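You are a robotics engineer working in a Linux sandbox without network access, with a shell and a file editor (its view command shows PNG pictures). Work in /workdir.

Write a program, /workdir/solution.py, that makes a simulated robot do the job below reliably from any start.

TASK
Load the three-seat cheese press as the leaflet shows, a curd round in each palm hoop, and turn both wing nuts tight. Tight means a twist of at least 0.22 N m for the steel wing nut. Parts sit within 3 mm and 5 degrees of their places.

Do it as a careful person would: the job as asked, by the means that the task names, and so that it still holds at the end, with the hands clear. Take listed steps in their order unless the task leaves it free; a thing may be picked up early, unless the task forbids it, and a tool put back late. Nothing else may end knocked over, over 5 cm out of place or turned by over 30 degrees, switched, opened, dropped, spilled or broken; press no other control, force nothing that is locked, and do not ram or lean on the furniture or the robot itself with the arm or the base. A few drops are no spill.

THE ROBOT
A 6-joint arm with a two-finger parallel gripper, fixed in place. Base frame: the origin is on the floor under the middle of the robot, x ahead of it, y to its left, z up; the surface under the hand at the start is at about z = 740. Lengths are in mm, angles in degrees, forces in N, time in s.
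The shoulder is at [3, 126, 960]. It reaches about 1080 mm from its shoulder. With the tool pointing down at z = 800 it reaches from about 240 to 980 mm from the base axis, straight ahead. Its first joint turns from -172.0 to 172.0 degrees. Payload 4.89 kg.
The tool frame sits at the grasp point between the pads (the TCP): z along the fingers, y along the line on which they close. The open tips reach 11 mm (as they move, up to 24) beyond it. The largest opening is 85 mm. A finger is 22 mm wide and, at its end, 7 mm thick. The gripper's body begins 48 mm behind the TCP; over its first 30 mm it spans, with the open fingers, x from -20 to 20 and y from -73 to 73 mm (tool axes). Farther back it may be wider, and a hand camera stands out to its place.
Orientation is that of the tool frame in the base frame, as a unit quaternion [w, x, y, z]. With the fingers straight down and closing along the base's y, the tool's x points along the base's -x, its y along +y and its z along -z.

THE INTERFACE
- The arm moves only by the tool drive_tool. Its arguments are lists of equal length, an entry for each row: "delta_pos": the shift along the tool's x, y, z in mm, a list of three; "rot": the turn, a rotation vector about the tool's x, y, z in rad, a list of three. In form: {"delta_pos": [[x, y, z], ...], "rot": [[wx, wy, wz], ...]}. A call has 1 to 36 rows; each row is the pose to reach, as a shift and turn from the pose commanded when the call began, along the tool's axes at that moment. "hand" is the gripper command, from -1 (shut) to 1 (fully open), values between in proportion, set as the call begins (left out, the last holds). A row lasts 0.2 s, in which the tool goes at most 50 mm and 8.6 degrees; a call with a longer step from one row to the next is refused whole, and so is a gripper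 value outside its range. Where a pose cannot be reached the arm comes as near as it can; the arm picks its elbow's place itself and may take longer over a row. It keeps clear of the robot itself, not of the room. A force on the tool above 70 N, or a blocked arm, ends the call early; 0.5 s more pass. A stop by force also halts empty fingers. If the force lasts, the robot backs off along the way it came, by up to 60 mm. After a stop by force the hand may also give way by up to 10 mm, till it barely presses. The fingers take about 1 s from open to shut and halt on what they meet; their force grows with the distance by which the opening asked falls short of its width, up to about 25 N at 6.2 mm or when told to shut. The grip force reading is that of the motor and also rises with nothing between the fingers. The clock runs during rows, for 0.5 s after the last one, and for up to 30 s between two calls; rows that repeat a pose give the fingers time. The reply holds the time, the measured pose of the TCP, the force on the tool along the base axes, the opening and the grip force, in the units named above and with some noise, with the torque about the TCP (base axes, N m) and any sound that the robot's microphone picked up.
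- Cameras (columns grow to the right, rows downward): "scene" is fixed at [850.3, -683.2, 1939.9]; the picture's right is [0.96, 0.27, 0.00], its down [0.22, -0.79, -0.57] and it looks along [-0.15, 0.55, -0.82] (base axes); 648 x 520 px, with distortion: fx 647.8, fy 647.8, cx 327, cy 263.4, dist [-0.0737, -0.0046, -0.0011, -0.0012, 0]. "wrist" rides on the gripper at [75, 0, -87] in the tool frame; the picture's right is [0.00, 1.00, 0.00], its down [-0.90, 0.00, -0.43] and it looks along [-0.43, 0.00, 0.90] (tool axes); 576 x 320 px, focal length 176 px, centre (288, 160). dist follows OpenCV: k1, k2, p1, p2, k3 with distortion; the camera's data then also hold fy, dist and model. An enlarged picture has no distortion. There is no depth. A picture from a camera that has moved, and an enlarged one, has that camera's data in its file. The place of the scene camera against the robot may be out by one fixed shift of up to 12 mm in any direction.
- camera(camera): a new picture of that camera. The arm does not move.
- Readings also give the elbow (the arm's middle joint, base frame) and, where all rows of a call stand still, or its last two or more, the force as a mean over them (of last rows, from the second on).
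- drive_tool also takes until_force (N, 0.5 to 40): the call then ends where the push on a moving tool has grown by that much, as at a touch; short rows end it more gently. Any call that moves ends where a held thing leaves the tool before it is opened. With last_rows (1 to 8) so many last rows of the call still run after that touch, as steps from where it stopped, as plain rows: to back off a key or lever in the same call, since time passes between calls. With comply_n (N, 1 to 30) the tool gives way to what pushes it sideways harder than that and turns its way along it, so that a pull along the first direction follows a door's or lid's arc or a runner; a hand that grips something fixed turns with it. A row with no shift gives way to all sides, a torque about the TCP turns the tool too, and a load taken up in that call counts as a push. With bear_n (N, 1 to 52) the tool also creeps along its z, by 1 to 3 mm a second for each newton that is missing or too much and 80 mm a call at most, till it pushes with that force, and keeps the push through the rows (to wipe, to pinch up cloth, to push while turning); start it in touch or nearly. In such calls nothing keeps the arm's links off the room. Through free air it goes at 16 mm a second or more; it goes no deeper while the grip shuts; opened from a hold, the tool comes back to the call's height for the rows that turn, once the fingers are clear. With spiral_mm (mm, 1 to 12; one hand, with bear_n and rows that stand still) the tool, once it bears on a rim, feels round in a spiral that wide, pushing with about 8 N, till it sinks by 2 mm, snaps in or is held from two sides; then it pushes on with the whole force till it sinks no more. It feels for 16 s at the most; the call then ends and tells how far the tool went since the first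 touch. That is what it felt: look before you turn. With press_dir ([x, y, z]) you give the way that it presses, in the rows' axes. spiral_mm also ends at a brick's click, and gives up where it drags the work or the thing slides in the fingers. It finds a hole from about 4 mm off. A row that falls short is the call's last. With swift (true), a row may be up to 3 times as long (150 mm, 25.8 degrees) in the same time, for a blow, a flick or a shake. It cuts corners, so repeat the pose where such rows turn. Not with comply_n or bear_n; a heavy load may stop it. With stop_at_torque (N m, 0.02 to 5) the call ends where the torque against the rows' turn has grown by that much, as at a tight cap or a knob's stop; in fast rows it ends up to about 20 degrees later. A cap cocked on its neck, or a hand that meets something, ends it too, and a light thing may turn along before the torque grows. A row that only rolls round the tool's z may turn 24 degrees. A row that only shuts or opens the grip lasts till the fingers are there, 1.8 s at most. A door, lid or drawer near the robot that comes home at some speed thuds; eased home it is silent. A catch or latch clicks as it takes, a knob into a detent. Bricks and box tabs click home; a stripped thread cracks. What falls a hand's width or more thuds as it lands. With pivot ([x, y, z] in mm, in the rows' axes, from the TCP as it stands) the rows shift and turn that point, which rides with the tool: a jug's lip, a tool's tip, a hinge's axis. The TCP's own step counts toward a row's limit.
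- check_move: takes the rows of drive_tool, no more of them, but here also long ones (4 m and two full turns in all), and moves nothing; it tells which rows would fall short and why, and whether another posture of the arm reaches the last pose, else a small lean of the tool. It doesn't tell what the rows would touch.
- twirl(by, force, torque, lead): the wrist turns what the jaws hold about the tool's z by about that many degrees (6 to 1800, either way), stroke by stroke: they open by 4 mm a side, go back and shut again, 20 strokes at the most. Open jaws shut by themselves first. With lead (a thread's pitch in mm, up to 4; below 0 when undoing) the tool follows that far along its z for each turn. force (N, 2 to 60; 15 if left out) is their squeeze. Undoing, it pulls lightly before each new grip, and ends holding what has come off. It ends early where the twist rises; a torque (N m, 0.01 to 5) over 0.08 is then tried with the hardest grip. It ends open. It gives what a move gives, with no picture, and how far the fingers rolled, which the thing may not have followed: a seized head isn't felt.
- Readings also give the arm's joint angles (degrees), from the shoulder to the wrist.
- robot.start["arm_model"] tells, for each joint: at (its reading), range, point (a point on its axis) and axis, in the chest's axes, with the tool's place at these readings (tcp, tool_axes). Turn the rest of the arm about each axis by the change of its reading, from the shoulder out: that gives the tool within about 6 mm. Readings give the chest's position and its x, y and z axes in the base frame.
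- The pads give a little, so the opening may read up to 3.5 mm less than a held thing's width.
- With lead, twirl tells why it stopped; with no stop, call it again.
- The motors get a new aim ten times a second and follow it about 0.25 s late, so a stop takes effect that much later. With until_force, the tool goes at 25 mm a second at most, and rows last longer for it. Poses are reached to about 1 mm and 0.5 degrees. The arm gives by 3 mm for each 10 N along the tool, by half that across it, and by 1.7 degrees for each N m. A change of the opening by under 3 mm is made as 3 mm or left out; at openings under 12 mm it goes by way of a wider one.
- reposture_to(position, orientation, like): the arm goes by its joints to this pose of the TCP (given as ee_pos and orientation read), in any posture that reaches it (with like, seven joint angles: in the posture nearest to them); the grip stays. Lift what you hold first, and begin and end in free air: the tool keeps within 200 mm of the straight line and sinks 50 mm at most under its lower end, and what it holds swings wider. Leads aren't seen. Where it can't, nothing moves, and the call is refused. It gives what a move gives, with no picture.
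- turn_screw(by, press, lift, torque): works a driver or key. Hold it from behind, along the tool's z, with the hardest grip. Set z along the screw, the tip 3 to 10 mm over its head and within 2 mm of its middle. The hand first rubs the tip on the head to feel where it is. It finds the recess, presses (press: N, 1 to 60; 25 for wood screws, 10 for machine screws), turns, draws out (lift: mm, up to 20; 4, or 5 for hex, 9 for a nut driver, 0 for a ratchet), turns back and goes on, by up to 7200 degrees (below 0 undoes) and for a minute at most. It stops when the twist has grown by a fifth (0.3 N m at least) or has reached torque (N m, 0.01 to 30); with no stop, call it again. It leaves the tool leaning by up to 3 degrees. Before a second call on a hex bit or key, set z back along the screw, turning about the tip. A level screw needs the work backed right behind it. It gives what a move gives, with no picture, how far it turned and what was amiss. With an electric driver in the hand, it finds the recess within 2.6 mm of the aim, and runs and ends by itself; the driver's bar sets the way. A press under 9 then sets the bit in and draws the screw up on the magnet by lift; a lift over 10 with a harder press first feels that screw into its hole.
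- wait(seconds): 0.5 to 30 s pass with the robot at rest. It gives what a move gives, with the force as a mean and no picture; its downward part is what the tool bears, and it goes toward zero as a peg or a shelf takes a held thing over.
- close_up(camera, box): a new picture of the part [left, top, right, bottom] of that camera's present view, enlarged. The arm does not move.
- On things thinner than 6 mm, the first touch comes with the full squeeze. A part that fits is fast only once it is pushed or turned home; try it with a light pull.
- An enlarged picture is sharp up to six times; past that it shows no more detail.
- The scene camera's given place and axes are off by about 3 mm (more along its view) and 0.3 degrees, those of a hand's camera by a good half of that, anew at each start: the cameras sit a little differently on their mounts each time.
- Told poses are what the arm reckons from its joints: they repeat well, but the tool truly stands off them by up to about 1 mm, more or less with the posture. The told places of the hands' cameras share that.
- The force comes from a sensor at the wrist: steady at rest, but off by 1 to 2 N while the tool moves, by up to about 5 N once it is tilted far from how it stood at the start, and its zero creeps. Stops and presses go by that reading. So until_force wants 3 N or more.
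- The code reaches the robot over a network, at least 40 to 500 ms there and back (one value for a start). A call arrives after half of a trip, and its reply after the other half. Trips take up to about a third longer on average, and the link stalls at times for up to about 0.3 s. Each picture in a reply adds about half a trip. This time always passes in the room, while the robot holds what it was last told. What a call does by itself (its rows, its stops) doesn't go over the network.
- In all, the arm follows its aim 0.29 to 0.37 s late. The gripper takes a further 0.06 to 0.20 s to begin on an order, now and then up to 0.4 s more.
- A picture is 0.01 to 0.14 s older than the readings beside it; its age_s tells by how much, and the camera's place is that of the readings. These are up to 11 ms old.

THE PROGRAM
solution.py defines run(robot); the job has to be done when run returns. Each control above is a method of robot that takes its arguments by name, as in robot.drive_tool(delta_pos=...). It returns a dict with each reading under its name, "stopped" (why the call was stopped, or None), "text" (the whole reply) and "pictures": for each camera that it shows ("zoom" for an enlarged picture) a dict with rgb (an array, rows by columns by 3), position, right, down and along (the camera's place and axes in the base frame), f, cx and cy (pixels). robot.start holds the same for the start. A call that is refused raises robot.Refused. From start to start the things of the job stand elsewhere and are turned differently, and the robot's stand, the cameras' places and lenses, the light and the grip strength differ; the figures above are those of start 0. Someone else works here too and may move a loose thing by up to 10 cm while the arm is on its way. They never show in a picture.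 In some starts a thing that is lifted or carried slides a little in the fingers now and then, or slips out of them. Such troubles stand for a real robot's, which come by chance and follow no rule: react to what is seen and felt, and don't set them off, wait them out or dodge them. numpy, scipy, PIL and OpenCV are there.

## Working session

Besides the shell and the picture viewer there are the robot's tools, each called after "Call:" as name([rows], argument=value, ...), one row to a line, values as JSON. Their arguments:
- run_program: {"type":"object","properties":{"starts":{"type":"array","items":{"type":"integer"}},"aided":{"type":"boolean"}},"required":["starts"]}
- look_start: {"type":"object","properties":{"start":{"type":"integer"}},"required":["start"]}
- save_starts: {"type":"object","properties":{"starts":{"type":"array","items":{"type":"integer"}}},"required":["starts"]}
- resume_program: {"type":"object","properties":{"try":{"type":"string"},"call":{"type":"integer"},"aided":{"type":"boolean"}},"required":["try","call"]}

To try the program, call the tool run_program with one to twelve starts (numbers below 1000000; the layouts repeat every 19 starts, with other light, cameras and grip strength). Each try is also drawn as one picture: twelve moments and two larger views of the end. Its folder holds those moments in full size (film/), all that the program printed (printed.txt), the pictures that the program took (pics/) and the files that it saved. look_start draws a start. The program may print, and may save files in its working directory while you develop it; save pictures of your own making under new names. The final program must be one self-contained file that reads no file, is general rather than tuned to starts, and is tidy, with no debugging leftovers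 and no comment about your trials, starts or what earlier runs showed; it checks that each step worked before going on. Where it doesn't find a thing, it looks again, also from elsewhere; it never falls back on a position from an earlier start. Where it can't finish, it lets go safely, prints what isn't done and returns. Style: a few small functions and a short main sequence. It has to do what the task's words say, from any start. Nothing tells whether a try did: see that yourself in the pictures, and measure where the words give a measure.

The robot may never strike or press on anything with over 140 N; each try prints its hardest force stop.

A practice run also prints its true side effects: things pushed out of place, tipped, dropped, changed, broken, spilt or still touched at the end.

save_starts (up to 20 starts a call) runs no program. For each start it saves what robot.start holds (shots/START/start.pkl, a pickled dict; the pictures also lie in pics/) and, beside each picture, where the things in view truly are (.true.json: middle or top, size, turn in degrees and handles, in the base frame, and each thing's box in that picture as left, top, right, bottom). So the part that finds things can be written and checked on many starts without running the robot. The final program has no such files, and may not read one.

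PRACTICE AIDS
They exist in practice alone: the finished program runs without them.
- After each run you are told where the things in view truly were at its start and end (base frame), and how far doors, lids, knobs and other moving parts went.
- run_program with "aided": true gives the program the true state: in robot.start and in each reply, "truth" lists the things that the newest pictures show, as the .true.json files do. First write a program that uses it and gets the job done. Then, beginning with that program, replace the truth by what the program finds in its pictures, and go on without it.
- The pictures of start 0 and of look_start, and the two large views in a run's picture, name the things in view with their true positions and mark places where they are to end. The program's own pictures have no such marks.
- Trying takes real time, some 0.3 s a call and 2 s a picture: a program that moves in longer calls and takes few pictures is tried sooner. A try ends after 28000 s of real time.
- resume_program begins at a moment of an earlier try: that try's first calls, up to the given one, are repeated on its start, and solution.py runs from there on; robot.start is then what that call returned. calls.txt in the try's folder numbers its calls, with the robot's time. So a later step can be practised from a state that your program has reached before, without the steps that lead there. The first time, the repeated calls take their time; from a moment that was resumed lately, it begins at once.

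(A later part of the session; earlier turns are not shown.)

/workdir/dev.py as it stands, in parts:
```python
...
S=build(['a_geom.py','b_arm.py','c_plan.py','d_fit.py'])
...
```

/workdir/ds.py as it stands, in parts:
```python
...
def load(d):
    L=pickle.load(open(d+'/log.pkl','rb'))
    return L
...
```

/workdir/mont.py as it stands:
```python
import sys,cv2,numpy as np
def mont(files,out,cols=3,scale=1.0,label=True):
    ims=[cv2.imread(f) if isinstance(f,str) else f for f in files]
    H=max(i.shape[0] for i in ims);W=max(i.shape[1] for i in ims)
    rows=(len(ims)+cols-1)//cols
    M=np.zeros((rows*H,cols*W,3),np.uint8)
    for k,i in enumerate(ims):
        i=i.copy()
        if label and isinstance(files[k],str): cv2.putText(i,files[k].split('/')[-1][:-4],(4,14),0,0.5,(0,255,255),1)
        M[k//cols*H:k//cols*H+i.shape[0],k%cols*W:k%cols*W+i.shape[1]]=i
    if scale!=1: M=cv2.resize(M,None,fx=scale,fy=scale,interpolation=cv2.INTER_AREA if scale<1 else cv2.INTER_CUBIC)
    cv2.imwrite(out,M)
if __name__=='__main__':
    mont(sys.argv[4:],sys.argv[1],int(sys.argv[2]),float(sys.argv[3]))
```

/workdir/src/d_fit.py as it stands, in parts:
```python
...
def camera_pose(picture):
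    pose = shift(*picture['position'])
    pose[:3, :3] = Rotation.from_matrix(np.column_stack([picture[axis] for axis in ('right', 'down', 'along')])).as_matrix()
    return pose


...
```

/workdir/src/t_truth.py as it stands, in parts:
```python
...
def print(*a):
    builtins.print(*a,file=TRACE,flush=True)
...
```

```bash
cd /workdir; cat src/t_truth.py src/e_job.py; cat dev.py ds.py
```

```text
import pickle, builtins
TRACE=open('trace.txt','w')
def print(*a):
    builtins.print(*a,file=TRACE,flush=True)
LOG = []
NAMES = {'bed':'bed','board':'board','hoop':'hoop','curd':'curd','follower':'follower','beam':'beam','collar':'collar','nut':'nut'}
def trace(tag, arm, goal, options):
    r=arm.reply
    extra={k:v for k,v in r.items() if k not in ('stopped','text','time_s','ee_pos','orientation','wrist_force','wrist_torque','grip_width','grip_force','joint angles','elbow','chest position','chest axes','truth','pictures','mean force','arm_model') and not k.startswith(('joints allow','stopped in'))}
    e=(arm.pose-goal)[:3,3]
    print(f"    t={r['time_s']} p={r['ee_pos']} e={np.round(e,1).tolist()} F={r['wrist_force']} T={r['wrist_torque']} w={r['grip_width']} gf={r['grip_force']} q6={r['joint angles'][6]} {options or ''} {(r['stopped'] or '')[:60]} {str(extra or '')[:150]}")
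def truth_parts(truth, arm=None):
    out=[]
    for t in truth:
        name=[k for k in NAMES if k in t['name']]
        if not name: continue
        name=name[0]; h={'bed':130}.get(name,KINDS[name].height)
        tilt=t['tilt']
        pose=shift(*t['centre'])@spin('z',t['yaw'])@spin('x',tilt if name=='nut' and tilt>45 else 0)@shift(z=-h/2)
        if tilt<3 and abs(pose[2,3]-TABLE)<1: pose[2,3]=TABLE
        p=Part(name,pose); p.tilt=tilt; out.append(p)
    return out

MOUNT = shift(75, 0, -87) @ np.array([[0, -.9026, -.4305, 0], [1, 0, 0, 0], [0, -.4305, .9026, 0], [0, 0, 0, 1]])
class Eye:
    def __init__(self, arm):
        self.arm=arm; self.f=arm.robot.start['pictures']['wrist']['f']
    def keep(self, tag, reply, pic):
        p={k:v for k,v in pic.items() if k!='rgb'}; p['png']=cv2.imencode('.png',pic['rgb'][:,:,::-1])[1]
        LOG.append(dict(tag=tag,pic=p,pose=self.arm.pose.copy(),opening=self.arm.opening,truth=reply.get('truth'),time=self.arm.reply['time_s']))
        return truth_parts(reply.get('truth') or [])
    def box(self, tag, box):
        r=self.arm.robot.close_up(camera='wrist',box=[int(round(b)) for b in box]); return self.keep(tag,r,r['pictures']['zoom'])
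    def wide(self, tag, camera='wrist'):
        r=self.arm.robot.camera(camera=camera); return self.keep(tag,r,r['pictures'][camera])
    def zoom(self, tag, points, margin):
        q=moved(inverse(self.arm.pose@MOUNT),points); q[:,2]=np.maximum(q[:,2],20)
        uv=q[:,:2]/q[:,2:]*self.f+(288,160); m=margin*self.f/q[:,2:]
        lo,hi=np.clip((uv-m).min(0),0,(480,266)),np.clip((uv+m).max(0),(96,54),(576,320))
        return self.box(tag,[*lo,*hi])

def corners(part):
    k=part.kind
    return moved(part.middle,[(a*k.half[0],b*k.half[1],0) for a in (-1,1) for b in (-1,1)])

class Sight:
    def __init__(self, arm):
        self.arm=arm; self.eye=Eye(arm); self.parts=[]
    def merge(self, seen):
        for p in seen:
            if not any(q.name==p.name and apart(q.middle,p.middle)<25 for q in self.parts): self.parts.append(p)
    def survey(self):
        arm=self.arm
        self.merge(self.eye.wide('scene','scene'))
        bed=[p for p in self.parts if p.name=='bed'][0]
        az=[heading(p.pose[:2,3]-arm.hub[:2]) for p in self.parts]
        for a in np.arange(min(az)-5,max(az)+22,20):
            pose=shift(*arm.hub[:2],1150)@spin('z',a)@shift(560,75)@attitude(-90,-8)
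            arm.travel(pose,height=1150,opening=85) if abs(arm.pose[2,3]-1150)>10 else arm.go(pose)
            self.merge(self.eye.box('survey',[121,0,455,185]))
        self.bed=bed
        for turn in (-135,-45,45,135):
            a=heading(bed.pose[:2,3]-arm.hub[:2])
            pose=shift(*bed.pose[:2,3],CRUISE)@attitude(a-14+turn)@shift(-20)
            arm.travel(pose) if turn==-135 else arm.go(pose)
            self.eye.zoom('calib',corners(bed),15)
    def look(self, part, tag, margin):
        seen=[p for p in self.eye.zoom(tag+' '+part.name,corners(part),part.kind.round+margin) if p.name==part.name and apart(p.middle,part.middle)<margin+5]
        if not seen: return False
        best=min(seen,key=lambda p:apart(p.middle,part.middle)); part.pose=best.pose; part.tilt=best.tilt
        return True
    def search(self, part):
        seen=self.eye.wide('search')+self.eye.wide('scene','scene')
        others=[q for q in self.parts if q is not part and q.name==part.name]
        seen=[p for p in seen if p.name==part.name and all(apart(p.middle,q.middle)>15 for q in others)]
        if not seen: return False
        best=min(seen,key=lambda p:apart(p.middle,part.middle)); print('  FOUND elsewhere',part.name,np.round(best.pose[:3,3]),'tilt',best.tilt,'was',np.round(part.pose[:3,3])); part.pose=best.pose; part.tilt=best.tilt
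        return True
    def in_hand(self, part, hold):
        part.pose=self.arm.pose@hold; was=part.pose.copy()
        if not self.look(part,'held',15): return None
        d=(inverse(self.arm.pose)@part.pose)[:3,3]-hold[:3,3]
        print('  held',part.name,'off',np.round(d,1),'tilt',part.tilt,'expected tilt',round(tilt_of(was)), 'SLID' if np.linalg.norm(d)>1.8 and part.tilt<5 else '')
        part.pose=was
        if np.linalg.norm(d)>1.5 and tilt_of(was)<3: return shift(d[0],0,d[2])@hold
        return hold
    def tall_gap(self, points):
        out=np.hypot(*(points[:,:2]-self.arm.hub[:2]).T)
        return np.full(len(points),99.)
def dump():
    pickle.dump(LOG,open('log.pkl','wb'))

# ---------------------------------------------------------------- the job

class Job:
    def __init__(self, robot):
        self.arm = Arm(robot)
        self.sight = Sight(self.arm)

    def room(self, pose, opening, ignore=None):
        """The least distance between the hand at a pose and anything else, or far below 0 out of reach."""
        if not (self.arm.reaches(pose) and self.arm.reaches(at_height(pose, CRUISE))):
            return -999.0
        fingers, body = (moved(pose, points) for points in hand_points(opening))
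        points = np.vstack([fingers, body])
        gaps = [part.gap(points).min() for part in self.sight.parts
                if part is not ignore and apart(part.pose, pose) < 450]
        return min(gaps + [self.sight.tall_gap(points).min()])

    def grasp_pose(self, part, yaw, lean):
        kind = part.kind
        spot = moved(part.pose, (0, 0, 19.5)) if part.lying else part.pose[:3, 3]
        base = TABLE if part.lying else part.pose[2, 3]
        edge = 11 * np.clip(lean / 45, -1, 1)
        lift = max(kind.tips, kind.floor + (11 - abs(edge)) * abs(np.sin(np.radians(lean))))
        return shift(*spot[:2], base + lift) @ attitude(yaw, lean) @ shift(-edge, 0, -tip(kind.width))

    def yaws(self, part):
        if part.lying:
            return heading(part.pose[:, 2]) + np.array([0, 180])
        if part.name in ('beam', 'nut'):
            return heading(part.pose[:, 0]) + np.array([0, 180])
        return np.arange(0, 360, 15)

    def choose_grasp(self, part):
        outward = heading(part.pose[:2, 3] - self.arm.hub[:2])
        options = []
        for yaw in self.yaws(part):
            for lean in (0, 10, -10, 20, -20, 30, -30, 40, -45):
                room = self.room(self.grasp_pose(part, yaw, lean), part.kind.opening, part)
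                score = min(room, 12) - (5 + abs(lean) / 20 if lean else 0) + np.cos(np.radians(yaw - outward))
                if part.lying and lean == -45 and abs(yaw - heading(part.pose[:, 2])) < 1:
                    score += 12
                options.append((score, room, yaw, lean))
        score, room, yaw, lean = max(options)
        print('  grasp', part.name, np.round(part.pose[:3, 3]), 'room', round(room), 'yaw', round(yaw), 'lean', lean, 'tilt', getattr(part,'tilt',None))
        if room < -50:
            raise Trouble(f'the {part.name} is out of reach')
        return yaw, lean

    def take(self, part):
        """Looks, closes in, looks again and grips. Returns the part's pose in the tool frame, or None."""
        arm, kind = self.arm, part.kind
        yaw, lean = self.choose_grasp(part)
        arm.travel(at_height(self.grasp_pose(part, yaw, lean), CRUISE), opening=kind.opening)
        for tag, margin in (('far', 35), ('near', 15)):
            was = part.pose
            if not self.sight.look(part, tag, margin):
                arm.go(at_height(arm.pose, CRUISE))
                if not self.sight.search(part):
                    raise Trouble(f'a {part.name} is lost')
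                return None
            if apart(was, part.pose) > 12:
                return None
            if len(self.yaws(part)) == 2:
                yaw = max(self.yaws(part), key=lambda y: np.cos(np.radians(y - yaw)))
            pose = self.grasp_pose(part, yaw, lean)
            if tag == 'far':
                arm.go(raised(pose, kind.height - kind.tips + 12))
        arm.go(at_height(pose, arm.pose[2, 3]))
        if arm.lower(pose, [pose[2, 3]], force=4) and arm.pose[2, 3] > pose[2, 3] + 2:
            arm.go(raised(arm.pose, 60))
            return None
        if part.name == 'curd':
            arm.grip(54)
            arm.grip(48.7 - 45 / self.strength)
        else:
            arm.grip(0)
            self.strength = arm.reply['grip_force']
        hold = inverse(arm.pose) @ part.pose
        hold[1, 3] = 0
        if abs(arm.opening - kind.width) > 4:
            print('  BAD WIDTH')
            arm.grip(kind.opening)
            arm.go(raised(arm.pose, 60))
            return None
        return hold

    def free_spot(self, part, hold, rest):
        """Tool pose that puts the part down in the open, where it can be taken from straight above."""
        options = []
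        for swing in np.arange(-40, 41, 8) + heading(part.pose[:2, 3] - self.arm.hub[:2]):
            for out in range(380, 700, 40):
                spot = shift(*self.arm.hub[:2], TABLE) @ spin('z', swing) @ shift(out)
                ground = spot[None, :3, 3]
                clear = min(other.gap(ground)[0] for other in self.sight.parts if other is not part)
                inside = min(apart(spot, other.pose) for other in self.sight.parts if other is not part)
                options.append((min(clear, 90) - apart(spot, part.pose) / 30 - max(inside-130,0), swing, spot))
        options.sort(key=lambda option: -option[0])
        poses = []
        for score, swing, spot in options[:10]:
            for turn in range(-90, 91, 30):
                pose = spot @ rest @ inverse(hold)
                pose = spot @ spin('z', turn + swing - heading(pose[:, 1]) + 90) @ inverse(spot) @ pose
                poses.append((score + 5 * min(self.room(pose, part.kind.opening, part), 20) - abs(turn) / 20, pose))
        return max(poses, key=lambda option: option[0])[1]

    def set_aside(self, part, hold):
        arm = self.arm
        rest = at_height(part.pose, part.pose[2, 3] - TABLE if part.lying else 0)
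        rest[:2, 3] = 0
        lean = np.degrees(np.arcsin(arm.pose[:3, 2] @ np.cross(UP, -arm.pose[:3, 1])))
        if part.lying and arm.pose[:2, 2] @ part.pose[:2, 2] < -0.6:
            rest = spin('x', 13) @ shift(z=0)
            rest = raised(rest, 2.3)
        pose = self.free_spot(part, hold, rest)
        print('  aside', np.round((pose @ hold)[:3, 3]), 'tilt', round(tilt_of(pose @ hold)))
        opening = part.kind.opening
        arm.travel(raised(pose, 25))
        self.sight.in_hand(part, hold)
        arm.lower(raised(pose, -6), [pose[2, 3]])
        part.pose = arm.pose @ hold
        if not part.lying:
            part.pose = shift(*part.pose[:2, 3], TABLE) @ spin('z', heading(part.pose[:, 0]))
        arm.grip(opening)

    def fetch(self, part):
        for _ in range(8):
            hold = self.take(part)
            if hold is None:
                continue
            if hold[2, 2] < -0.995 and not getattr(part, 'tilt', 0) > 5:
                return hold
            self.set_aside(part, hold)
        raise Trouble(f'a {part.name} could not be picked up')

    def load(self, name, along, rim, floor, release=None):
        arm, sight = self.arm, self.sight
        for _ in range(4):
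            loose = [part for part in sight.parts if part.name == name and not part.loaded]
            part = min(loose, key=lambda part: apart(part.pose, arm.pose))
            print(name, along)
            if name != 'nut' and part.tilt > 45:
                print('  SKIP'); part.loaded = True; return
            hold = self.fetch(part)
            square = spin('z', heading(inverse(hold)[:, 0])) if name not in ('beam', 'nut') else np.eye(4)
            def goal(turn):
                return sight.bed.pose @ shift(along, 0, floor) @ spin('z', turn) @ inverse(square) @ inverse(hold)
            def merit(turn):
                pose = raised(goal(turn), (release or floor) - floor)
                if name == 'nut':
                    return -abs(arm.posture(pose)[5] - 150)
                return min(self.room(pose, part.kind.width + 12, part), 10) - abs(arm.posture(pose)[5] - arm.posture(arm.pose)[5]) / 100
            turn = max(range(0, 360, 10) if name == 'nut' else (0, 180), key=merit)
            arm.travel(at_height(goal(turn), CRUISE))
            if not sight.look(sight.bed, 'over', 15):
                sight.search(sight.bed)
            new = sight.in_hand(part, hold)
            if new is None or arm.opening < part.kind.width - 4:
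                print('  LOST', name); arm.note(arm.robot.wait(seconds=1))
                sight.search(part)
                continue
            hold = new
            pose = goal(turn)
            arm.settle(raised(pose, rim - floor + 5))
            sight.in_hand(part, hold)
            touched = arm.lower(raised(pose, (release or floor - 3) - floor), [pose[2, 3], pose[2, 3] + rim - floor], force=4)
            high = arm.pose[2, 3] - pose[2, 3] + floor - (release or floor)
            print('  placed', name, 'touched', touched, 'high', round(high, 1))
            if high > 2.5:
                print('  STUCK')
                arm.drive([arm.pose] * 3, bear_n=6, spiral_mm=4)
                print(arm.reply['text'][-400:])
            part.pose, part.loaded = sight.bed.pose @ shift(along, 0, floor), True
            if name == 'nut':
                self.run_down(part, hold)
            arm.grip(min(part.kind.width + 16, 85))
            arm.go(at_height(arm.pose, CRUISE))
            sight.look(part, 'done', 15)
            print('  now', np.round((inverse(sight.bed.pose) @ part.pose)[:3, 3], 1), part.tilt)
            return part
        raise Trouble(f'a {name} is not in place')

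    def run_down(self, nut, hold):
        arm = self.arm
        for stroke in range(12):
            axis = shift(*nut.pose[:2, 3], 0)
            sweep = arm.posture(arm.pose)[5] + 170
            rows = [axis @ spin('z', -a) @ inverse(axis) @ arm.pose for a in np.linspace(0, sweep, int(sweep / 8) + 2)[1:]]
            rows = [arm.pose @ spin('z', a) for a in np.linspace(0, sweep, int(sweep / 15) + 2)[1:]]
            stopped = arm.drive(rows, bear_n=3, stop_at_torque=0.15)
            self.sight.look(nut, 'turn', 15)
            print('  stroke', stroke, np.round(nut.pose[:3, 3]), 'bed', np.round(self.sight.bed.pose[:3, 3]))
            if stopped:
                arm.note(arm.robot.wait(seconds=0.5)); trace('wait', arm, arm.pose, {})
                for k in range(3):
                    arm.drive([arm.pose @ spin('z', a) for a in np.arange(1, 31) * 1.5], stop_at_torque=0.1)
                    arm.note(arm.robot.wait(seconds=0.5)); trace('wait', arm, arm.pose, {})
                    if abs(arm.reply['wrist_torque'][2]) > 0.33:
                        break
                return
            arm.grip(58)
            arm.drive([shift(*(nut.pose - arm.pose)[:2, 3]) @ arm.pose @ spin('z', -a) for a in np.linspace(0, 340, 17)[1:]])
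            arm.grip(0)


def run(robot):
    np.set_printoptions(suppress=True)
    job = Job(robot)
    try:
        job.sight.survey()
        for seat in SEATS:
            job.load('hoop', seat, 28, 21)
        for seat in SEATS:
            job.load('curd', seat, 65, 21, release=49)
        for seat in SEATS:
            job.load('follower', seat, 65, 51)
        job.load('beam', 0, STUD_TOP, 87)
        for stud in STUDS:
            job.load('collar', stud, STUD_TOP, 107)
        for stud in STUDS:
            job.load('nut', stud, STUD_TOP, 125.6)
    except Trouble as trouble:
        builtins.print('Not done:', trouble)
    finally:
        dump()
import numpy as np, cv2, pickle, glob, time, builtins
from ds import load, rgb, pic
from mont import mont
np.set_printoptions(precision=2,suppress=True,linewidth=200)
import sys
def build(files):
    g={'__name__':'sol'}
    import types; m=types.ModuleType('sol'); sys.modules['sol']=m
    exec(compile(''.join(open('src/'+f).read() for f in files),'sol','exec'),m.__dict__); return m
S=build(['a_geom.py','b_arm.py','c_plan.py','d_fit.py'])
MOUNT = S.shift(75, 0, -87) @ np.array([[0, -.9026, -.4305, 0], [1, 0, 0, 0], [0, -.4305, .9026, 0], [0, 0, 0, 1]])
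class O: pass
def eye():
    e=O(); e.arm=O(); e.mount=MOUNT; e.error=np.eye(4); return e
def view(e,ey):
    ey.arm.opening=e['opening']; v=S.View(pic(e),ey); v.rgb=rgb(e); v.entry=e; return v
def tparts(e):
    out=[]
    for t in e['truth'] or []:
        name=[k for k in S.KINDS if k in t['name']]
        if not name: continue
        name=name[0]; h={'bed':130}.get(name,S.KINDS[name].height); tilt=t['tilt']
        pose=S.shift(*t['centre'])@S.spin('z',t['yaw'])@S.spin('x',tilt if name=='nut' and tilt>45 else 0)@S.shift(z=-h/2)
        if tilt<3 and abs(pose[2,3]-740)<1: pose[2,3]=740
        p=S.Part(name,pose); p.tilt=tilt; out.append(p)
    return out
def draw(v,items,reach=1.2,up=2,marks=True):
    im=cv2.resize(v.rgb[:,:,::-1],None,fx=up,fy=up,interpolation=cv2.INTER_CUBIC)
    m=cv2.resize(v.open,None,fx=up,fy=up,interpolation=cv2.INTER_NEAREST); im[...,0]=np.where(m<.5,np.minimum(im[...,0].astype(int)+60,255),im[...,0])
    for name,pose in items:
        P,N=v.outline(name,pose,200,marks)
        for q in (v.project(S.moved(pose,P))+.5)*up-.5: cv2.circle(im,(int(round(q[0]*4)),int(round(q[1]*4))),4,(0,0,255),-1,cv2.LINE_AA,2)
    return im
def calibrated(L):
    ey=eye(); V=[view(e,ey) for e in L if e['tag']=='calib']
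    bed=[p for p in tparts(V[0].entry) if p.name=='bed'][0]
    return ey,V,bed,S.calibrate(ey,V,bed.pose)
def vals(T): 
    from scipy.spatial.transform import Rotation
    return np.r_[T[:3,3],Rotation.from_matrix(T[:3,:3]).as_rotvec(degrees=True)]
RUNS=['runs/011_start7']+[f'runs/013_start{n}' for n in range(6)]
import pickle,cv2,numpy as np,glob
def load(d):
    L=pickle.load(open(d+'/log.pkl','rb'))
    return L
def rgb(e): return cv2.imdecode(e['pic']['png'],1)[:,:,::-1].copy()
def pic(e): return dict(e['pic'],rgb=rgb(e))
```

View /workdir/start0/pics/000_scene.png

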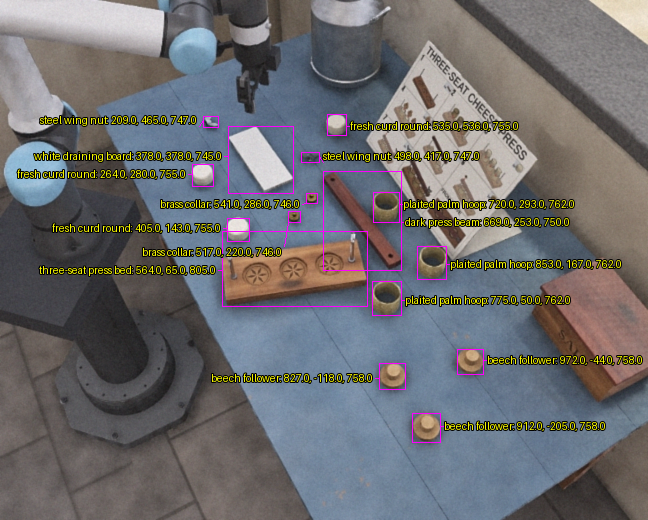

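```bash
cd /workdir; cat mont.py; cat t1.py t2.py; python3 - <<'E'
from dev import *
L=load('runs/013_start0')
print([(i,e['tag']) for i,e in enumerate(L)][:40])
print(L[0]['pic'].keys(), {k:v for k,v in L[1]['pic'].items() if k!='png'})
for t in L[0]['truth']: print(t)
E
```

```text
import sys,cv2,numpy as np
def mont(files,out,cols=3,scale=1.0,label=True):
    ims=[cv2.imread(f) if isinstance(f,str) else f for f in files]
    H=max(i.shape[0] for i in ims);W=max(i.shape[1] for i in ims)
    rows=(len(ims)+cols-1)//cols
    M=np.zeros((rows*H,cols*W,3),np.uint8)
    for k,i in enumerate(ims):
        i=i.copy()
        if label and isinstance(files[k],str): cv2.putText(i,files[k].split('/')[-1][:-4],(4,14),0,0.5,(0,255,255),1)
        M[k//cols*H:k//cols*H+i.shape[0],k%cols*W:k%cols*W+i.shape[1]]=i
    if scale!=1: M=cv2.resize(M,None,fx=scale,fy=scale,interpolation=cv2.INTER_AREA if scale<1 else cv2.INTER_CUBIC)
    cv2.imwrite(out,M)
if __name__=='__main__':
    mont(sys.argv[4:],sys.argv[1],int(sys.argv[2]),float(sys.argv[3]))
from dev import *
for r in RUNS:
    L=load(r); t=time.time(); ey,V,bed,pose=calibrated(L)
    print(r,vals(ey.error),vals(S.inverse(bed.pose)@pose),round(time.time()-t,2))
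    for v in V:
        q,p=S.fit([v],'bed',pose,[5,5,0,0,0,2]); q2,p2=S.fit([v],'bed',pose,[5,5,0,0,0,2],marks=False); print('   ',round(q,2),vals(S.inverse(pose)@p)[[0,1,5]],round(q2,2),vals(S.inverse(pose)@p2)[[0,1,5]])
    if r.endswith('2'): mont([draw(v,[('bed',pose)]) for v in V],'tmp/m.png',2,0.7)
from dev import *
rng=np.random.default_rng(0)
res={}; ims={}
for r in RUNS:
    L=load(r); ey,V,bed,pose=calibrated(L)
    for e in L:
        t=e['tag'].split()
        if t[0] not in ('far','near'): continue
        v=view(e,ey); name=t[1]
        c=[p for p in tparts(e) if p.name==name]
        if not c: continue
        p=min(c,key=lambda p:np.linalg.norm(v.project(p.middle[:3,3])-(288,160)))
        if name!='nut' and p.tilt>5: continue
        q,f=S.fit([v],name,p.pose,[5,5,0,0,0,10 if name in('nut','beam') else 0])
        q2,f2=S.fit([v],name,f,[5,5,5,0,0,10 if name in('nut','beam') else 0],reaches=(1.5,1))
        key=name+('L' if p.lying else '')+' '+t[0]
        res.setdefault(key,[]).append((r[-1],q,*(f-p.pose)[:2,3],q2,(f2-f)[2,3]))
        ims.setdefault(key,[]).append((q,draw(v,[(name,f)],up=1)))
for k,v in sorted(res.items()):
    a=np.array([x[1:] for x in v]); print(k,len(a),'q',np.percentile(a[:,0],[0,20,50]),'err',np.percentile(np.hypot(a[:,1],a[:,2]),[50,90,100]),'dz by run',{n:round(float(np.median([x[5] for x in v if x[0]==n])),1) for n in sorted(set(x[0] for x in v))})
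mont([sorted(ims[k],key=lambda x:x[0])[len(ims[k])//4][1] for k in sorted(ims)],'tmp/m.png',3,0.9)
[(0, 'scene'), (1, 'survey'), (2, 'survey'), (3, 'survey'), (4, 'survey'), (5, 'survey'), (6, 'survey'), (7, 'calib'), (8, 'calib'), (9, 'calib'), (10, 'calib'), (11, 'far hoop'), (12, 'near hoop'), (13, 'over bed'), (14, 'held hoop'), (15, 'held hoop'), (16, 'done hoop'), (17, 'far hoop'), (18, 'near hoop'), (19, 'over bed'), (20, 'held hoop'), (21, 'held hoop'), (22, 'done hoop'), (23, 'far hoop'), (24, 'near hoop'), (25, 'over bed'), (26, 'held hoop'), (27, 'held hoop'), (28, 'done hoop'), (29, 'far curd'), (30, 'near curd'), (31, 'over bed'), (32, 'held curd'), (33, 'held curd'), (34, 'done curd'), (35, 'far curd'), (36, 'near curd'), (37, 'over bed'), (38, 'held curd'), (39, 'held curd')]
dict_keys(['position', 'right', 'down', 'along', 'f', 'cx', 'cy', 'fy', 'dist', 'model', 'age_s', 'png']) {'position': array([ 634. ,  -47.8, 1247.9]), 'right': array([ 0.95, -0.31,  0.  ]), 'down': array([-0.3 , -0.91,  0.3 ]), 'along': array([-0.09, -0.28, -0.95]), 'f': 303.8, 'cx': 288.0, 'cy': 275.9, 'age_s': 0.042}
{'name': 'three-seat press bed', 'centre': [564.0, 65.0, 805.0], 'size': [304.0, 110.0, 130.0], 'yaw': -155.0, 'tilt': 0, 'foot_top_z': [740.0, 869.0]}
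{'name': 'plaited palm hoop', 'centre': [720.0, 293.0, 762.0], 'size': [59.0, 59.0, 44.0], 'yaw': 138.0, 'tilt': 0, 'foot_top_z': [740.0, 784.0]}
{'name': 'fresh curd round', 'centre': [264.0, 280.0, 755.0], 'size': [50.0, 50.0, 30.0], 'yaw': 142.0, 'tilt': 0, 'foot_top_z': [740.0, 770.0]}
{'name': 'beech follower', 'centre': [912.0, -205.0, 758.0], 'size': [51.0, 51.0, 36.0], 'yaw': 68.0, 'tilt': 0, 'foot_top_z': [740.0, 776.0]}
{'name': 'plaited palm hoop', 'centre': [853.0, 167.0, 762.0], 'size': [59.0, 59.0, 44.0], 'yaw': -34.0, 'tilt': 0, 'foot_top_z': [740.0, 784.0]}
{'name': 'fresh curd round', 'centre': [535.0, 536.0, 755.0], 'size': [50.0, 50.0, 30.0], 'yaw': -145.0, 'tilt': 0, 'foot_top_z': [740.0, 770.0]}
{'name': 'beech follower', 'centre': [827.0, -118.0, 758.0], 'size': [51.0, 51.0, 36.0], 'yaw': 99.0, 'tilt': 0, 'foot_top_z': [740.0, 776.0]}
{'name': 'plaited palm hoop', 'centre': [775.0, 50.0, 762.0], 'size': [59.0, 59.0, 44.0], 'yaw': 120.0, 'tilt': 0, 'foot_top_z': [740.0, 784.0]}
{'name': 'fresh curd round', 'centre': [405.0, 143.0, 755.0], 'size': [50.0, 50.0, 30.0], 'yaw': 108.0, 'tilt': 0, 'foot_top_z': [740.0, 770.0]}
{'name': 'beech follower', 'centre': [972.0, -44.0, 758.0], 'size': [51.0, 51.0, 36.0], 'yaw': -36.0, 'tilt': 0, 'foot_top_z': [740.0, 776.0]}
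{'name': 'dark press beam', 'centre': [669.0, 253.0, 750.0], 'size': [300.0, 32.0, 20.0], 'yaw': -45.0, 'tilt': 0, 'foot_top_z': [740.0, 760.0]}
{'name': 'brass collar', 'centre': [541.0, 286.0, 746.0], 'size': [26.0, 26.0, 12.0], 'yaw': -31.0, 'tilt': 0, 'foot_top_z': [740.0, 752.0]}
{'name': 'brass collar', 'centre': [517.0, 220.0, 746.0], 'size': [26.0, 26.0, 12.0], 'yaw': 95.0, 'tilt': 0, 'foot_top_z': [740.0, 752.0]}
{'name': 'steel wing nut', 'centre': [209.0, 465.0, 747.0], 'size': [46.0, 20.0, 25.0], 'yaw': 142.0, 'tilt': 103, 'foot_top_z': [735.0, 760.0]}
{'name': 'steel wing nut', 'centre': [498.0, 417.0, 747.0], 'size': [46.0, 20.0, 25.0], 'yaw': -166.0, 'tilt': 103, 'foot_top_z': [735.0, 760.0]}
{'name': 'white draining board', 'centre': [378.0, 378.0, 745.0], 'size': [210.0, 80.0, 10.0], 'yaw': -45.0, 'tilt': 0, 'foot_top_z': [740.0, 750.0]}
```

```bash
cd /workdir; ls shots/0 shots/0/pics; python3 - <<'E'
from mont import mont
import glob
fs=[sorted(glob.glob(f'shots/{n}/pics/*scene.png'))[0] for n in range(19)]
import cv2
ims=[]
for n,f in enumerate(fs):
    i=cv2.imread(f); cv2.putText(i,str(n),(5,30),0,1,(0,255,255),2); ims.append(i)
mont(ims,'tmp/m.png',5,0.6)
E
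python3 - <<'E'
import pickle,numpy as np,glob,json
np.set_printoptions(suppress=True,precision=0)
for n in range(19):
    s=pickle.load(open(f'/workdir/shots/{n}/start.pkl','rb'))
    hub=np.add(s['chest position'],s['arm_model']['point'][0])
    T=json.load(open(glob.glob(f'/workdir/shots/{n}/pics/*scene*.true.json')[0]))
    T=T if isinstance(T,list) else T.get('things',T)
    P=np.array([t['centre'] for t in T])-hub
    az=np.degrees(np.arctan2(P[:,1],P[:,0])); r=np.hypot(P[:,0],P[:,1])
    e=np.array(s['ee_pos'])-hub
    b=[i for i,t in enumerate(T) if 'bed' in t['name']][0]
    print(n,len(T),'hub',hub,'az %.0f %.0f r %.0f %.0f'%(az.min(),az.max(),r.min(),r.max()),'start az %.0f r %.0f z %.0f'%(np.degrees(np.arctan2(e[1],e[0])),np.hypot(*e[:2]),s['ee_pos'][2]),'bed az %.0f r %.0f'%(az[b],r[b]), 'cam',np.array(s['pictures']['scene']['position']))
E
```

```text
shots/0:
pics
start.pkl

shots/0/pics:
000_scene.json
000_scene.png
000_scene.true.json
000_wrist.json
000_wrist.png
000_wrist.true.json
0 16 hub [ 60.  -0. 960.] az -14 72 r 347 913 start az 41 r 475 z 1020 bed az 7 r 508 cam [ 850. -683. 1940.]
1 15 hub [ 60.   0. 960.] az -6 75 r 423 902 start az -17 r 493 z 1057 bed az 30 r 587 cam [-305.  379. 1399.]
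2 16 hub [ 60.  -0. 960.] az -8 68 r 402 913 start az 51 r 550 z 1075 bed az 22 r 550 cam [ 789. -635. 2021.]
3 16 hub [ 60.  -0. 960.] az -9 68 r 380 960 start az 21 r 531 z 1055 bed az 19 r 567 cam [ 873. -638. 1507.]
4 16 hub [ 60.  -0. 960.] az -5 82 r 402 907 start az 45 r 478 z 1020 bed az 33 r 530 cam [ 519. -461. 1661.]
5 16 hub [ 60.   0. 960.] az -61 21 r 307 895 start az -31 r 482 z 1068 bed az -42 r 427 cam [ 144. -837. 1583.]
6 15 hub [ 60.   0. 960.] az -53 34 r 269 796 start az -57 r 550 z 1086 bed az -36 r 410 cam [ 282.  488. 1645.]
7 16 hub [ 60.   0. 960.] az -67 -2 r 237 973 start az -43 r 545 z 1066 bed az -36 r 560 cam [  54. -981. 1573.]
8 15 hub [ 60.   0. 960.] az 36 127 r 271 928 start az 32 r 384 z 1000 bed az 71 r 547 cam [-838.  244. 1643.]
9 15 hub [ 60.   0. 960.] az -16 58 r 404 986 start az -1 r 498 z 1089 bed az 3 r 570 cam [ 215.  578. 1614.]
10 16 hub [ 60.  -0. 960.] az -15 70 r 345 956 start az 27 r 583 z 1049 bed az 21 r 425 cam [ 828. -501. 1627.]
11 16 hub [ 60.   0. 960.] az -12 67 r 368 1003 start az 52 r 472 z 1044 bed az 10 r 522 cam [ 986. -754. 1798.]
12 15 hub [ 60.   0. 960.] az -19 73 r 311 887 start az -28 r 379 z 1070 bed az 21 r 465 cam [ 978. -934. 1618.]
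13 15 hub [ 60.   0. 960.] az -60 23 r 337 821 start az -45 r 588 z 1020 bed az -32 r 418 cam [ 129.  575. 1452.]
14 15 hub [ 60.   0. 960.] az -13 62 r 415 966 start az -14 r 565 z 1072 bed az 14 r 605 cam [-133.  406. 1534.]
15 16 hub [ 60.  -0. 960.] az -8 68 r 422 942 start az 26 r 506 z 995 bed az 31 r 581 cam [-225.  384. 1470.]
16 16 hub [ 60.   0. 960.] az -64 21 r 234 950 start az -25 r 563 z 1005 bed az -51 r 491 cam [  228. -1016.  1570.]
17 15 hub [ 60.  -0. 960.] az -67 38 r 349 802 start az -46 r 425 z 1024 bed az -24 r 487 cam [  157. -1056.  1854.]
18 15 hub [ 60.   0. 960.] az 34 123 r 331 844 start az 66 r 480 z 1082 bed az 66 r 477 cam [-507.   70. 1418.]
```

View /workdir/tmp/m.png

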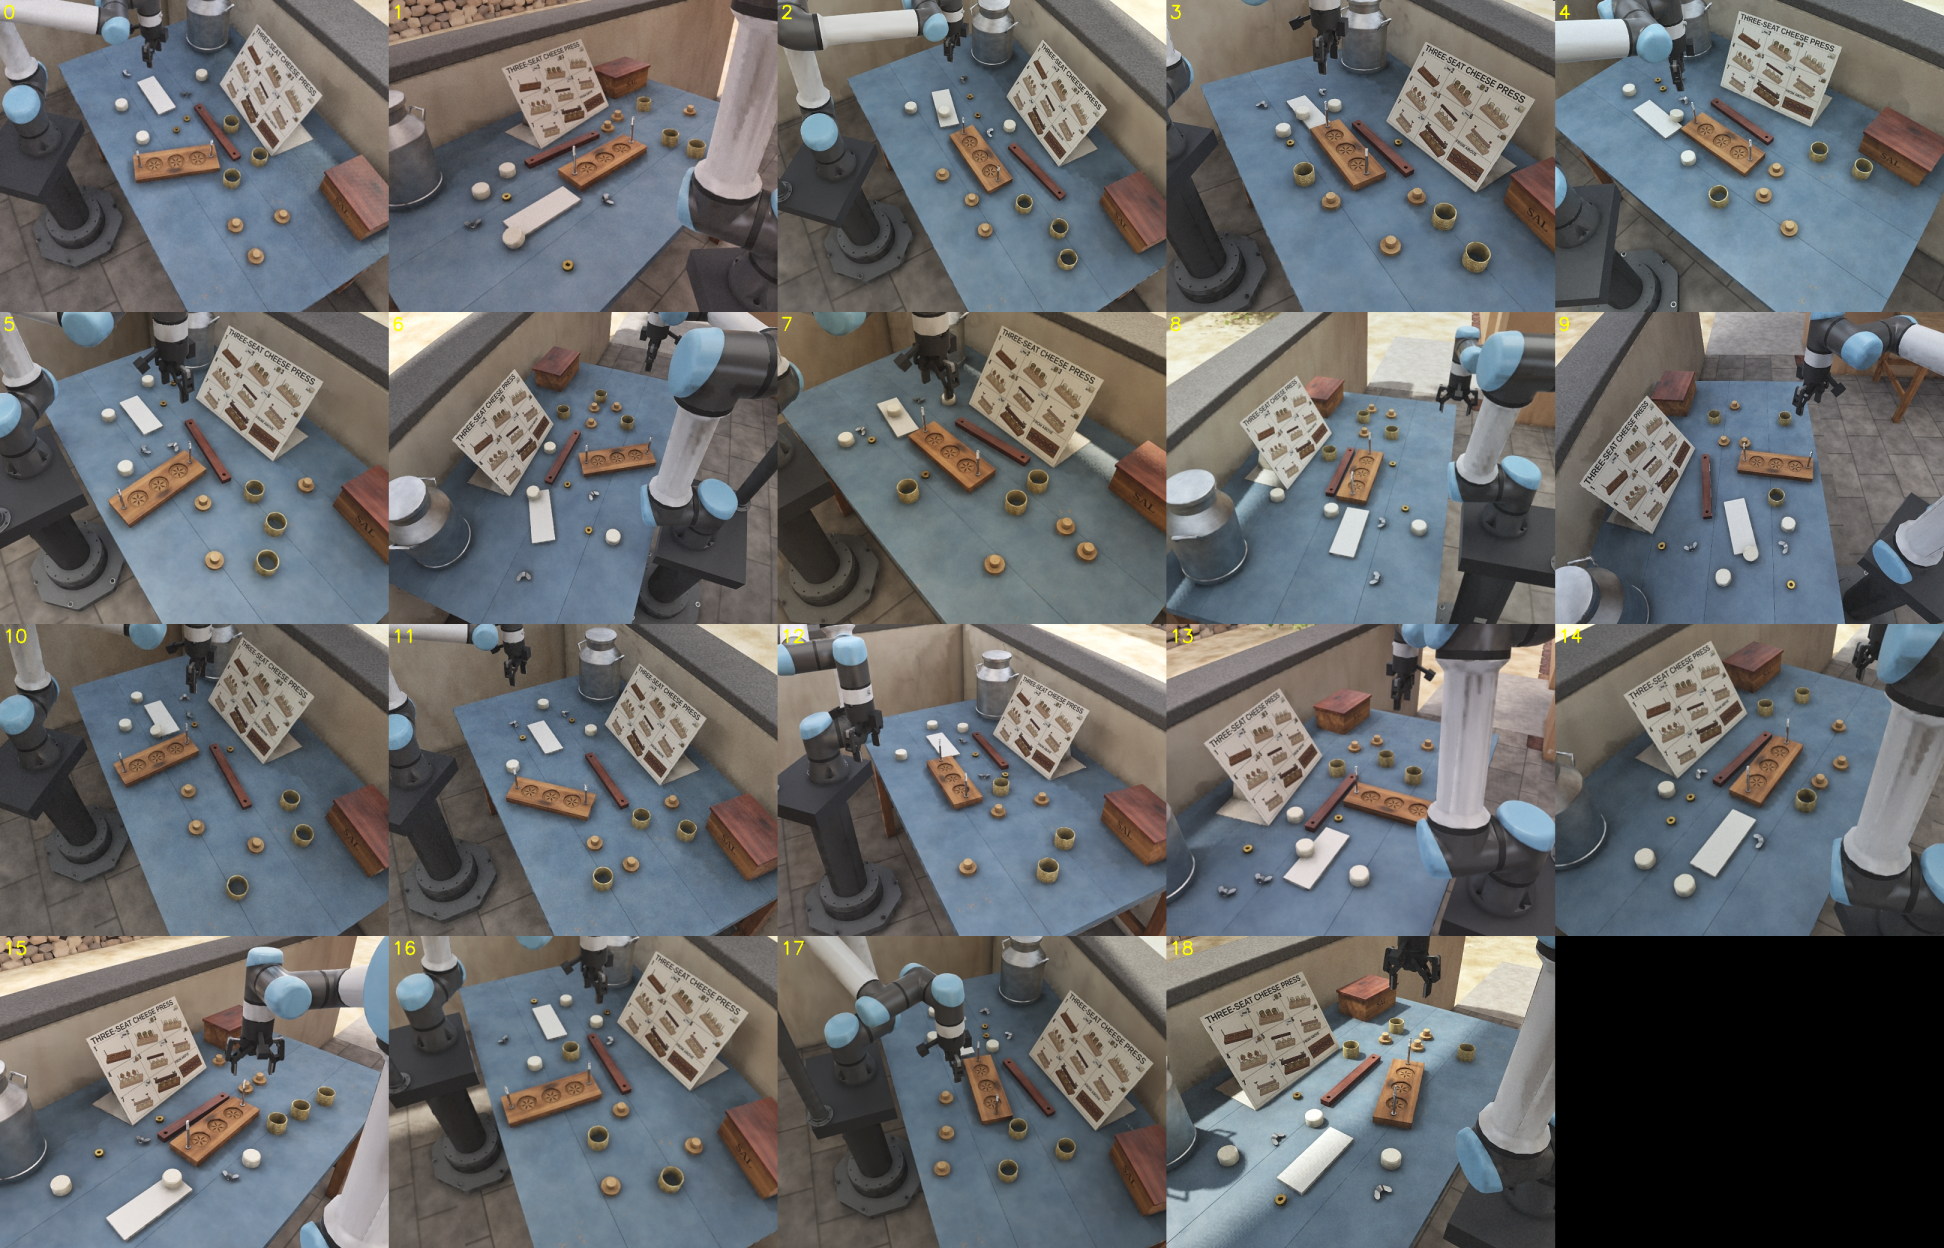

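```bash
cd /workdir; grep -h -B2 -A3 "left the tool" runs/013_start*/trace.txt runs/012_start*/trace.txt | cut -c1-170 | grep -v "^--" | head -50
cat > t4.py <<'E'
from dev import *
import json
ims=[]
for n in range(19):
    s=pickle.load(open(f'shots/{n}/start.pkl','rb')); p=s['pictures']['scene']
    cam=S.camera_pose(p); hub=np.array([60,0])
    g=np.stack(np.meshgrid(np.arange(1100,-1100,-6),np.arange(1100,-700,-6))[::-1],-1).astype(float)
    P=np.dstack([g+hub,np.full(g.shape[:2],740)])
    l=(P-cam[:3,3])@cam[:3,:3]; uv=(l[...,:2]/np.maximum(l[...,2:],10)*p['f']+(p['cx'],p['cy'])).astype(np.float32)
    im=cv2.remap(p['rgb'][:,:,::-1].copy(),uv,None,1)
    for r in (560,750,1000): cv2.circle(im,(183,183),r//6,(0,255,255),1)
    ims.append(im)
mont(ims,'tmp/m.png',5,1)
E
python3 t4.py
```

```text
    t=195.5 p=[826.9, -118.0, 781.5] e=[-0.1, 0.0, -1.1] F=[0.1, 0.0, 0.4] T=[-0.01, 0.04, -0.02] w=48.5 gf=0.0 q6=-4.2 {'until_force': 4}  
    t=197.3 p=[826.8, -118.1, 781.6] e=[-0.1, -0.1, 0.1] F=[-0.1, -0.3, 0.7] T=[0.05, 0.04, -0.01] w=25.5 gf=24.8 q6=-4.2 {'hand': -1.0}  
    t=199.4 p=[725.9, -82.6, 945.2] e=[89.5, -181.2, 0.2] F=[0.3, -0.1, -0.1] T=[0.02, 0.07, 0.0] w=0.0 gf=14.5 q6=-4.1  stopped in row 7: the held thing left the tool; t
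  LOST follower
  FOUND elsewhere follower [ 846. -123.  740.] tilt 0 was [726. -82. 904.]
follower -80.0
    t=393.9 p=[454.7, 479.1, 780.4] e=[-0.3, 0.1, 0.3] F=[-0.3, 0.3, 0.6] T=[-0.03, -0.03, -0.01] w=25.5 gf=0.2 q6=-11.1 {'until_force': 4}  
    t=395.7 p=[454.7, 479.2, 780.4] e=[0.0, 0.1, 0.0] F=[-0.4, 0.2, 0.7] T=[0.0, -0.02, 0.0] w=4.0 gf=21.4 q6=-11.1 {'hand': -1.0}  
    t=400.8 p=[682.1, 120.0, 945.1] e=[0.2, 0.0, 0.1] F=[-0.5, 0.0, 0.2] T=[-0.03, -0.07, -0.01] w=0.0 gf=19.5 q6=-146.1  stopped in row 20: the held thing left the tool;
  LOST nut
  FOUND elsewhere nut [727.  47. 750.] tilt 103 was [682. 120. 905.]
nut -130.0
    t=671.0 p=[468.8, 466.2, 780.3] e=[-0.2, 0.2, 0.2] F=[0.2, -0.3, 0.3] T=[0.02, 0.04, -0.01] w=25.5 gf=0.1 q6=-11.9 {'until_force': 4}  
    t=672.8 p=[468.8, 466.3, 780.3] e=[0.0, 0.1, 0.0] F=[0.0, -0.3, 0.3] T=[0.03, 0.04, 0.0] w=4.0 gf=21.4 q6=-11.9 {'hand': -1.0}  
    t=676.0 p=[489.2, 141.7, 945.3] e=[43.0, 131.5, 0.3] F=[0.3, -0.3, 0.3] T=[0.03, 0.09, -0.01] w=0.0 gf=20.4 q6=-102.7  stopped in row 13: the held thing left the tool
  LOST nut
  FOUND elsewhere nut [444. 256. 750.] tilt 103 was [489. 142. 905.]
nut 130.0
    t=199.3 p=[340.4, 437.7, 786.0] e=[0.1, 0.0, 0.2] F=[-0.3, 0.5, 0.8] T=[-0.07, -0.06, 0.01] w=50.0 gf=11.0 q6=-47.5 {'hand': 0.10318785578747636}  
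  aside [168. 364. 740.] tilt 0
    t=200.6 p=[340.6, 437.5, 864.7] e=[172.2, 73.7, 59.7] F=[-0.4, 0.3, 0.4] T=[-0.03, -0.05, 0.0] w=38.8 gf=0.0 q6=-47.5  stopped in row 3: the held thing left the tool;
  held curd off [ 0.3  0.8 78.7] tilt 20 expected tilt 0 
    t=419.0 p=[628.9, -118.6, 780.4] e=[-0.1, -0.6, 0.3] F=[0.3, 0.7, 0.7] T=[-0.06, 0.03, 0.06] w=25.5 gf=0.1 q6=-41.7 {'until_force': 4}  
    t=420.6 p=[629.0, -118.7, 780.5] e=[0.1, -0.1, 0.1] F=[0.3, 0.7, 0.9] T=[-0.1, 0.04, 0.06] w=3.9 gf=21.6 q6=-41.7 {'hand': -1.0}  
    t=422.1 p=[626.9, -118.3, 944.4] e=[125.8, 147.6, -0.6] F=[0.2, 0.5, 0.1] T=[-0.07, 0.04, 0.01] w=0.0 gf=19.9 q6=-41.8  stopped in row 5: the held thing left the tool
  held nut off [ -3.6   1.5 163.9] tilt 0 expected tilt 0 SLID
  LOST nut
  FOUND elsewhere nut [ 630. -117.  740.] tilt 0 was [ 627. -118.  904.]
    t=632.4 p=[484.0, -163.0, 793.8] e=[0.8, -0.2, 0.1] F=[0.8, 1.3, 0.2] T=[-0.15, 0.11, 0.03] w=60.5 gf=0.1 q6=-45.1   
    t=634.9 p=[483.3, -163.1, 764.2] e=[0.1, -0.3, 0.5] F=[0.2, -0.1, 0.3] T=[0.05, 0.03, 0.03] w=60.5 gf=0.1 q6=-45.5 {'until_force': 4}  
    t=636.6 p=[483.9, -162.5, 772.1] e=[0.6, 0.6, 7.9] F=[-1.6, 4.2, 7.6] T=[-0.2, 0.01, 0.03] w=27.1 gf=21.7 q6=-44.9 {'hand': -1.0} stopped in row 2: the held thing lef
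  BAD WIDTH
    t=639.3 p=[483.9, -162.6, 773.4] e=[0.0, -0.1, 1.3] F=[0.8, 0.4, -0.2] T=[-0.05, 0.13, 0.04] w=60.5 gf=0.0 q6=-44.7 {'hand': 0.41176470588235303}  
    t=640.4 p=[484.1, -163.8, 829.4] e=[0.2, -1.2, -4.0] F=[0.8, 0.0, -0.2] T=[0.02, 0.11, 0.02] w=60.5 gf=0.0 q6=-45.1   
    t=649.1 p=[480.4, -173.8, 765.1] e=[0.2, -0.1, 1.4] F=[-0.4, 1.0, 5.5] T=[-0.06, 0.06, 0.06] w=45.3 gf=23.2 q6=-92.8 {'hand': -1.0}  
  aside [ 605. -200.  750.] tilt 103
    t=650.2 p=[479.8, -173.3, 841.5] e=[-112.6, 12.1, 51.4] F=[0.0, 0.3, -0.1] T=[-0.03, 0.0, 0.04] w=6.4 gf=1.2 q6=-92.8  stopped in row 2: the held thing left the tool;
  held nut off [ 2.7 -1.9 76.4] tilt 103 expected tilt 103 grep: runs/012_start*/trace.txt: No such file or directory
```

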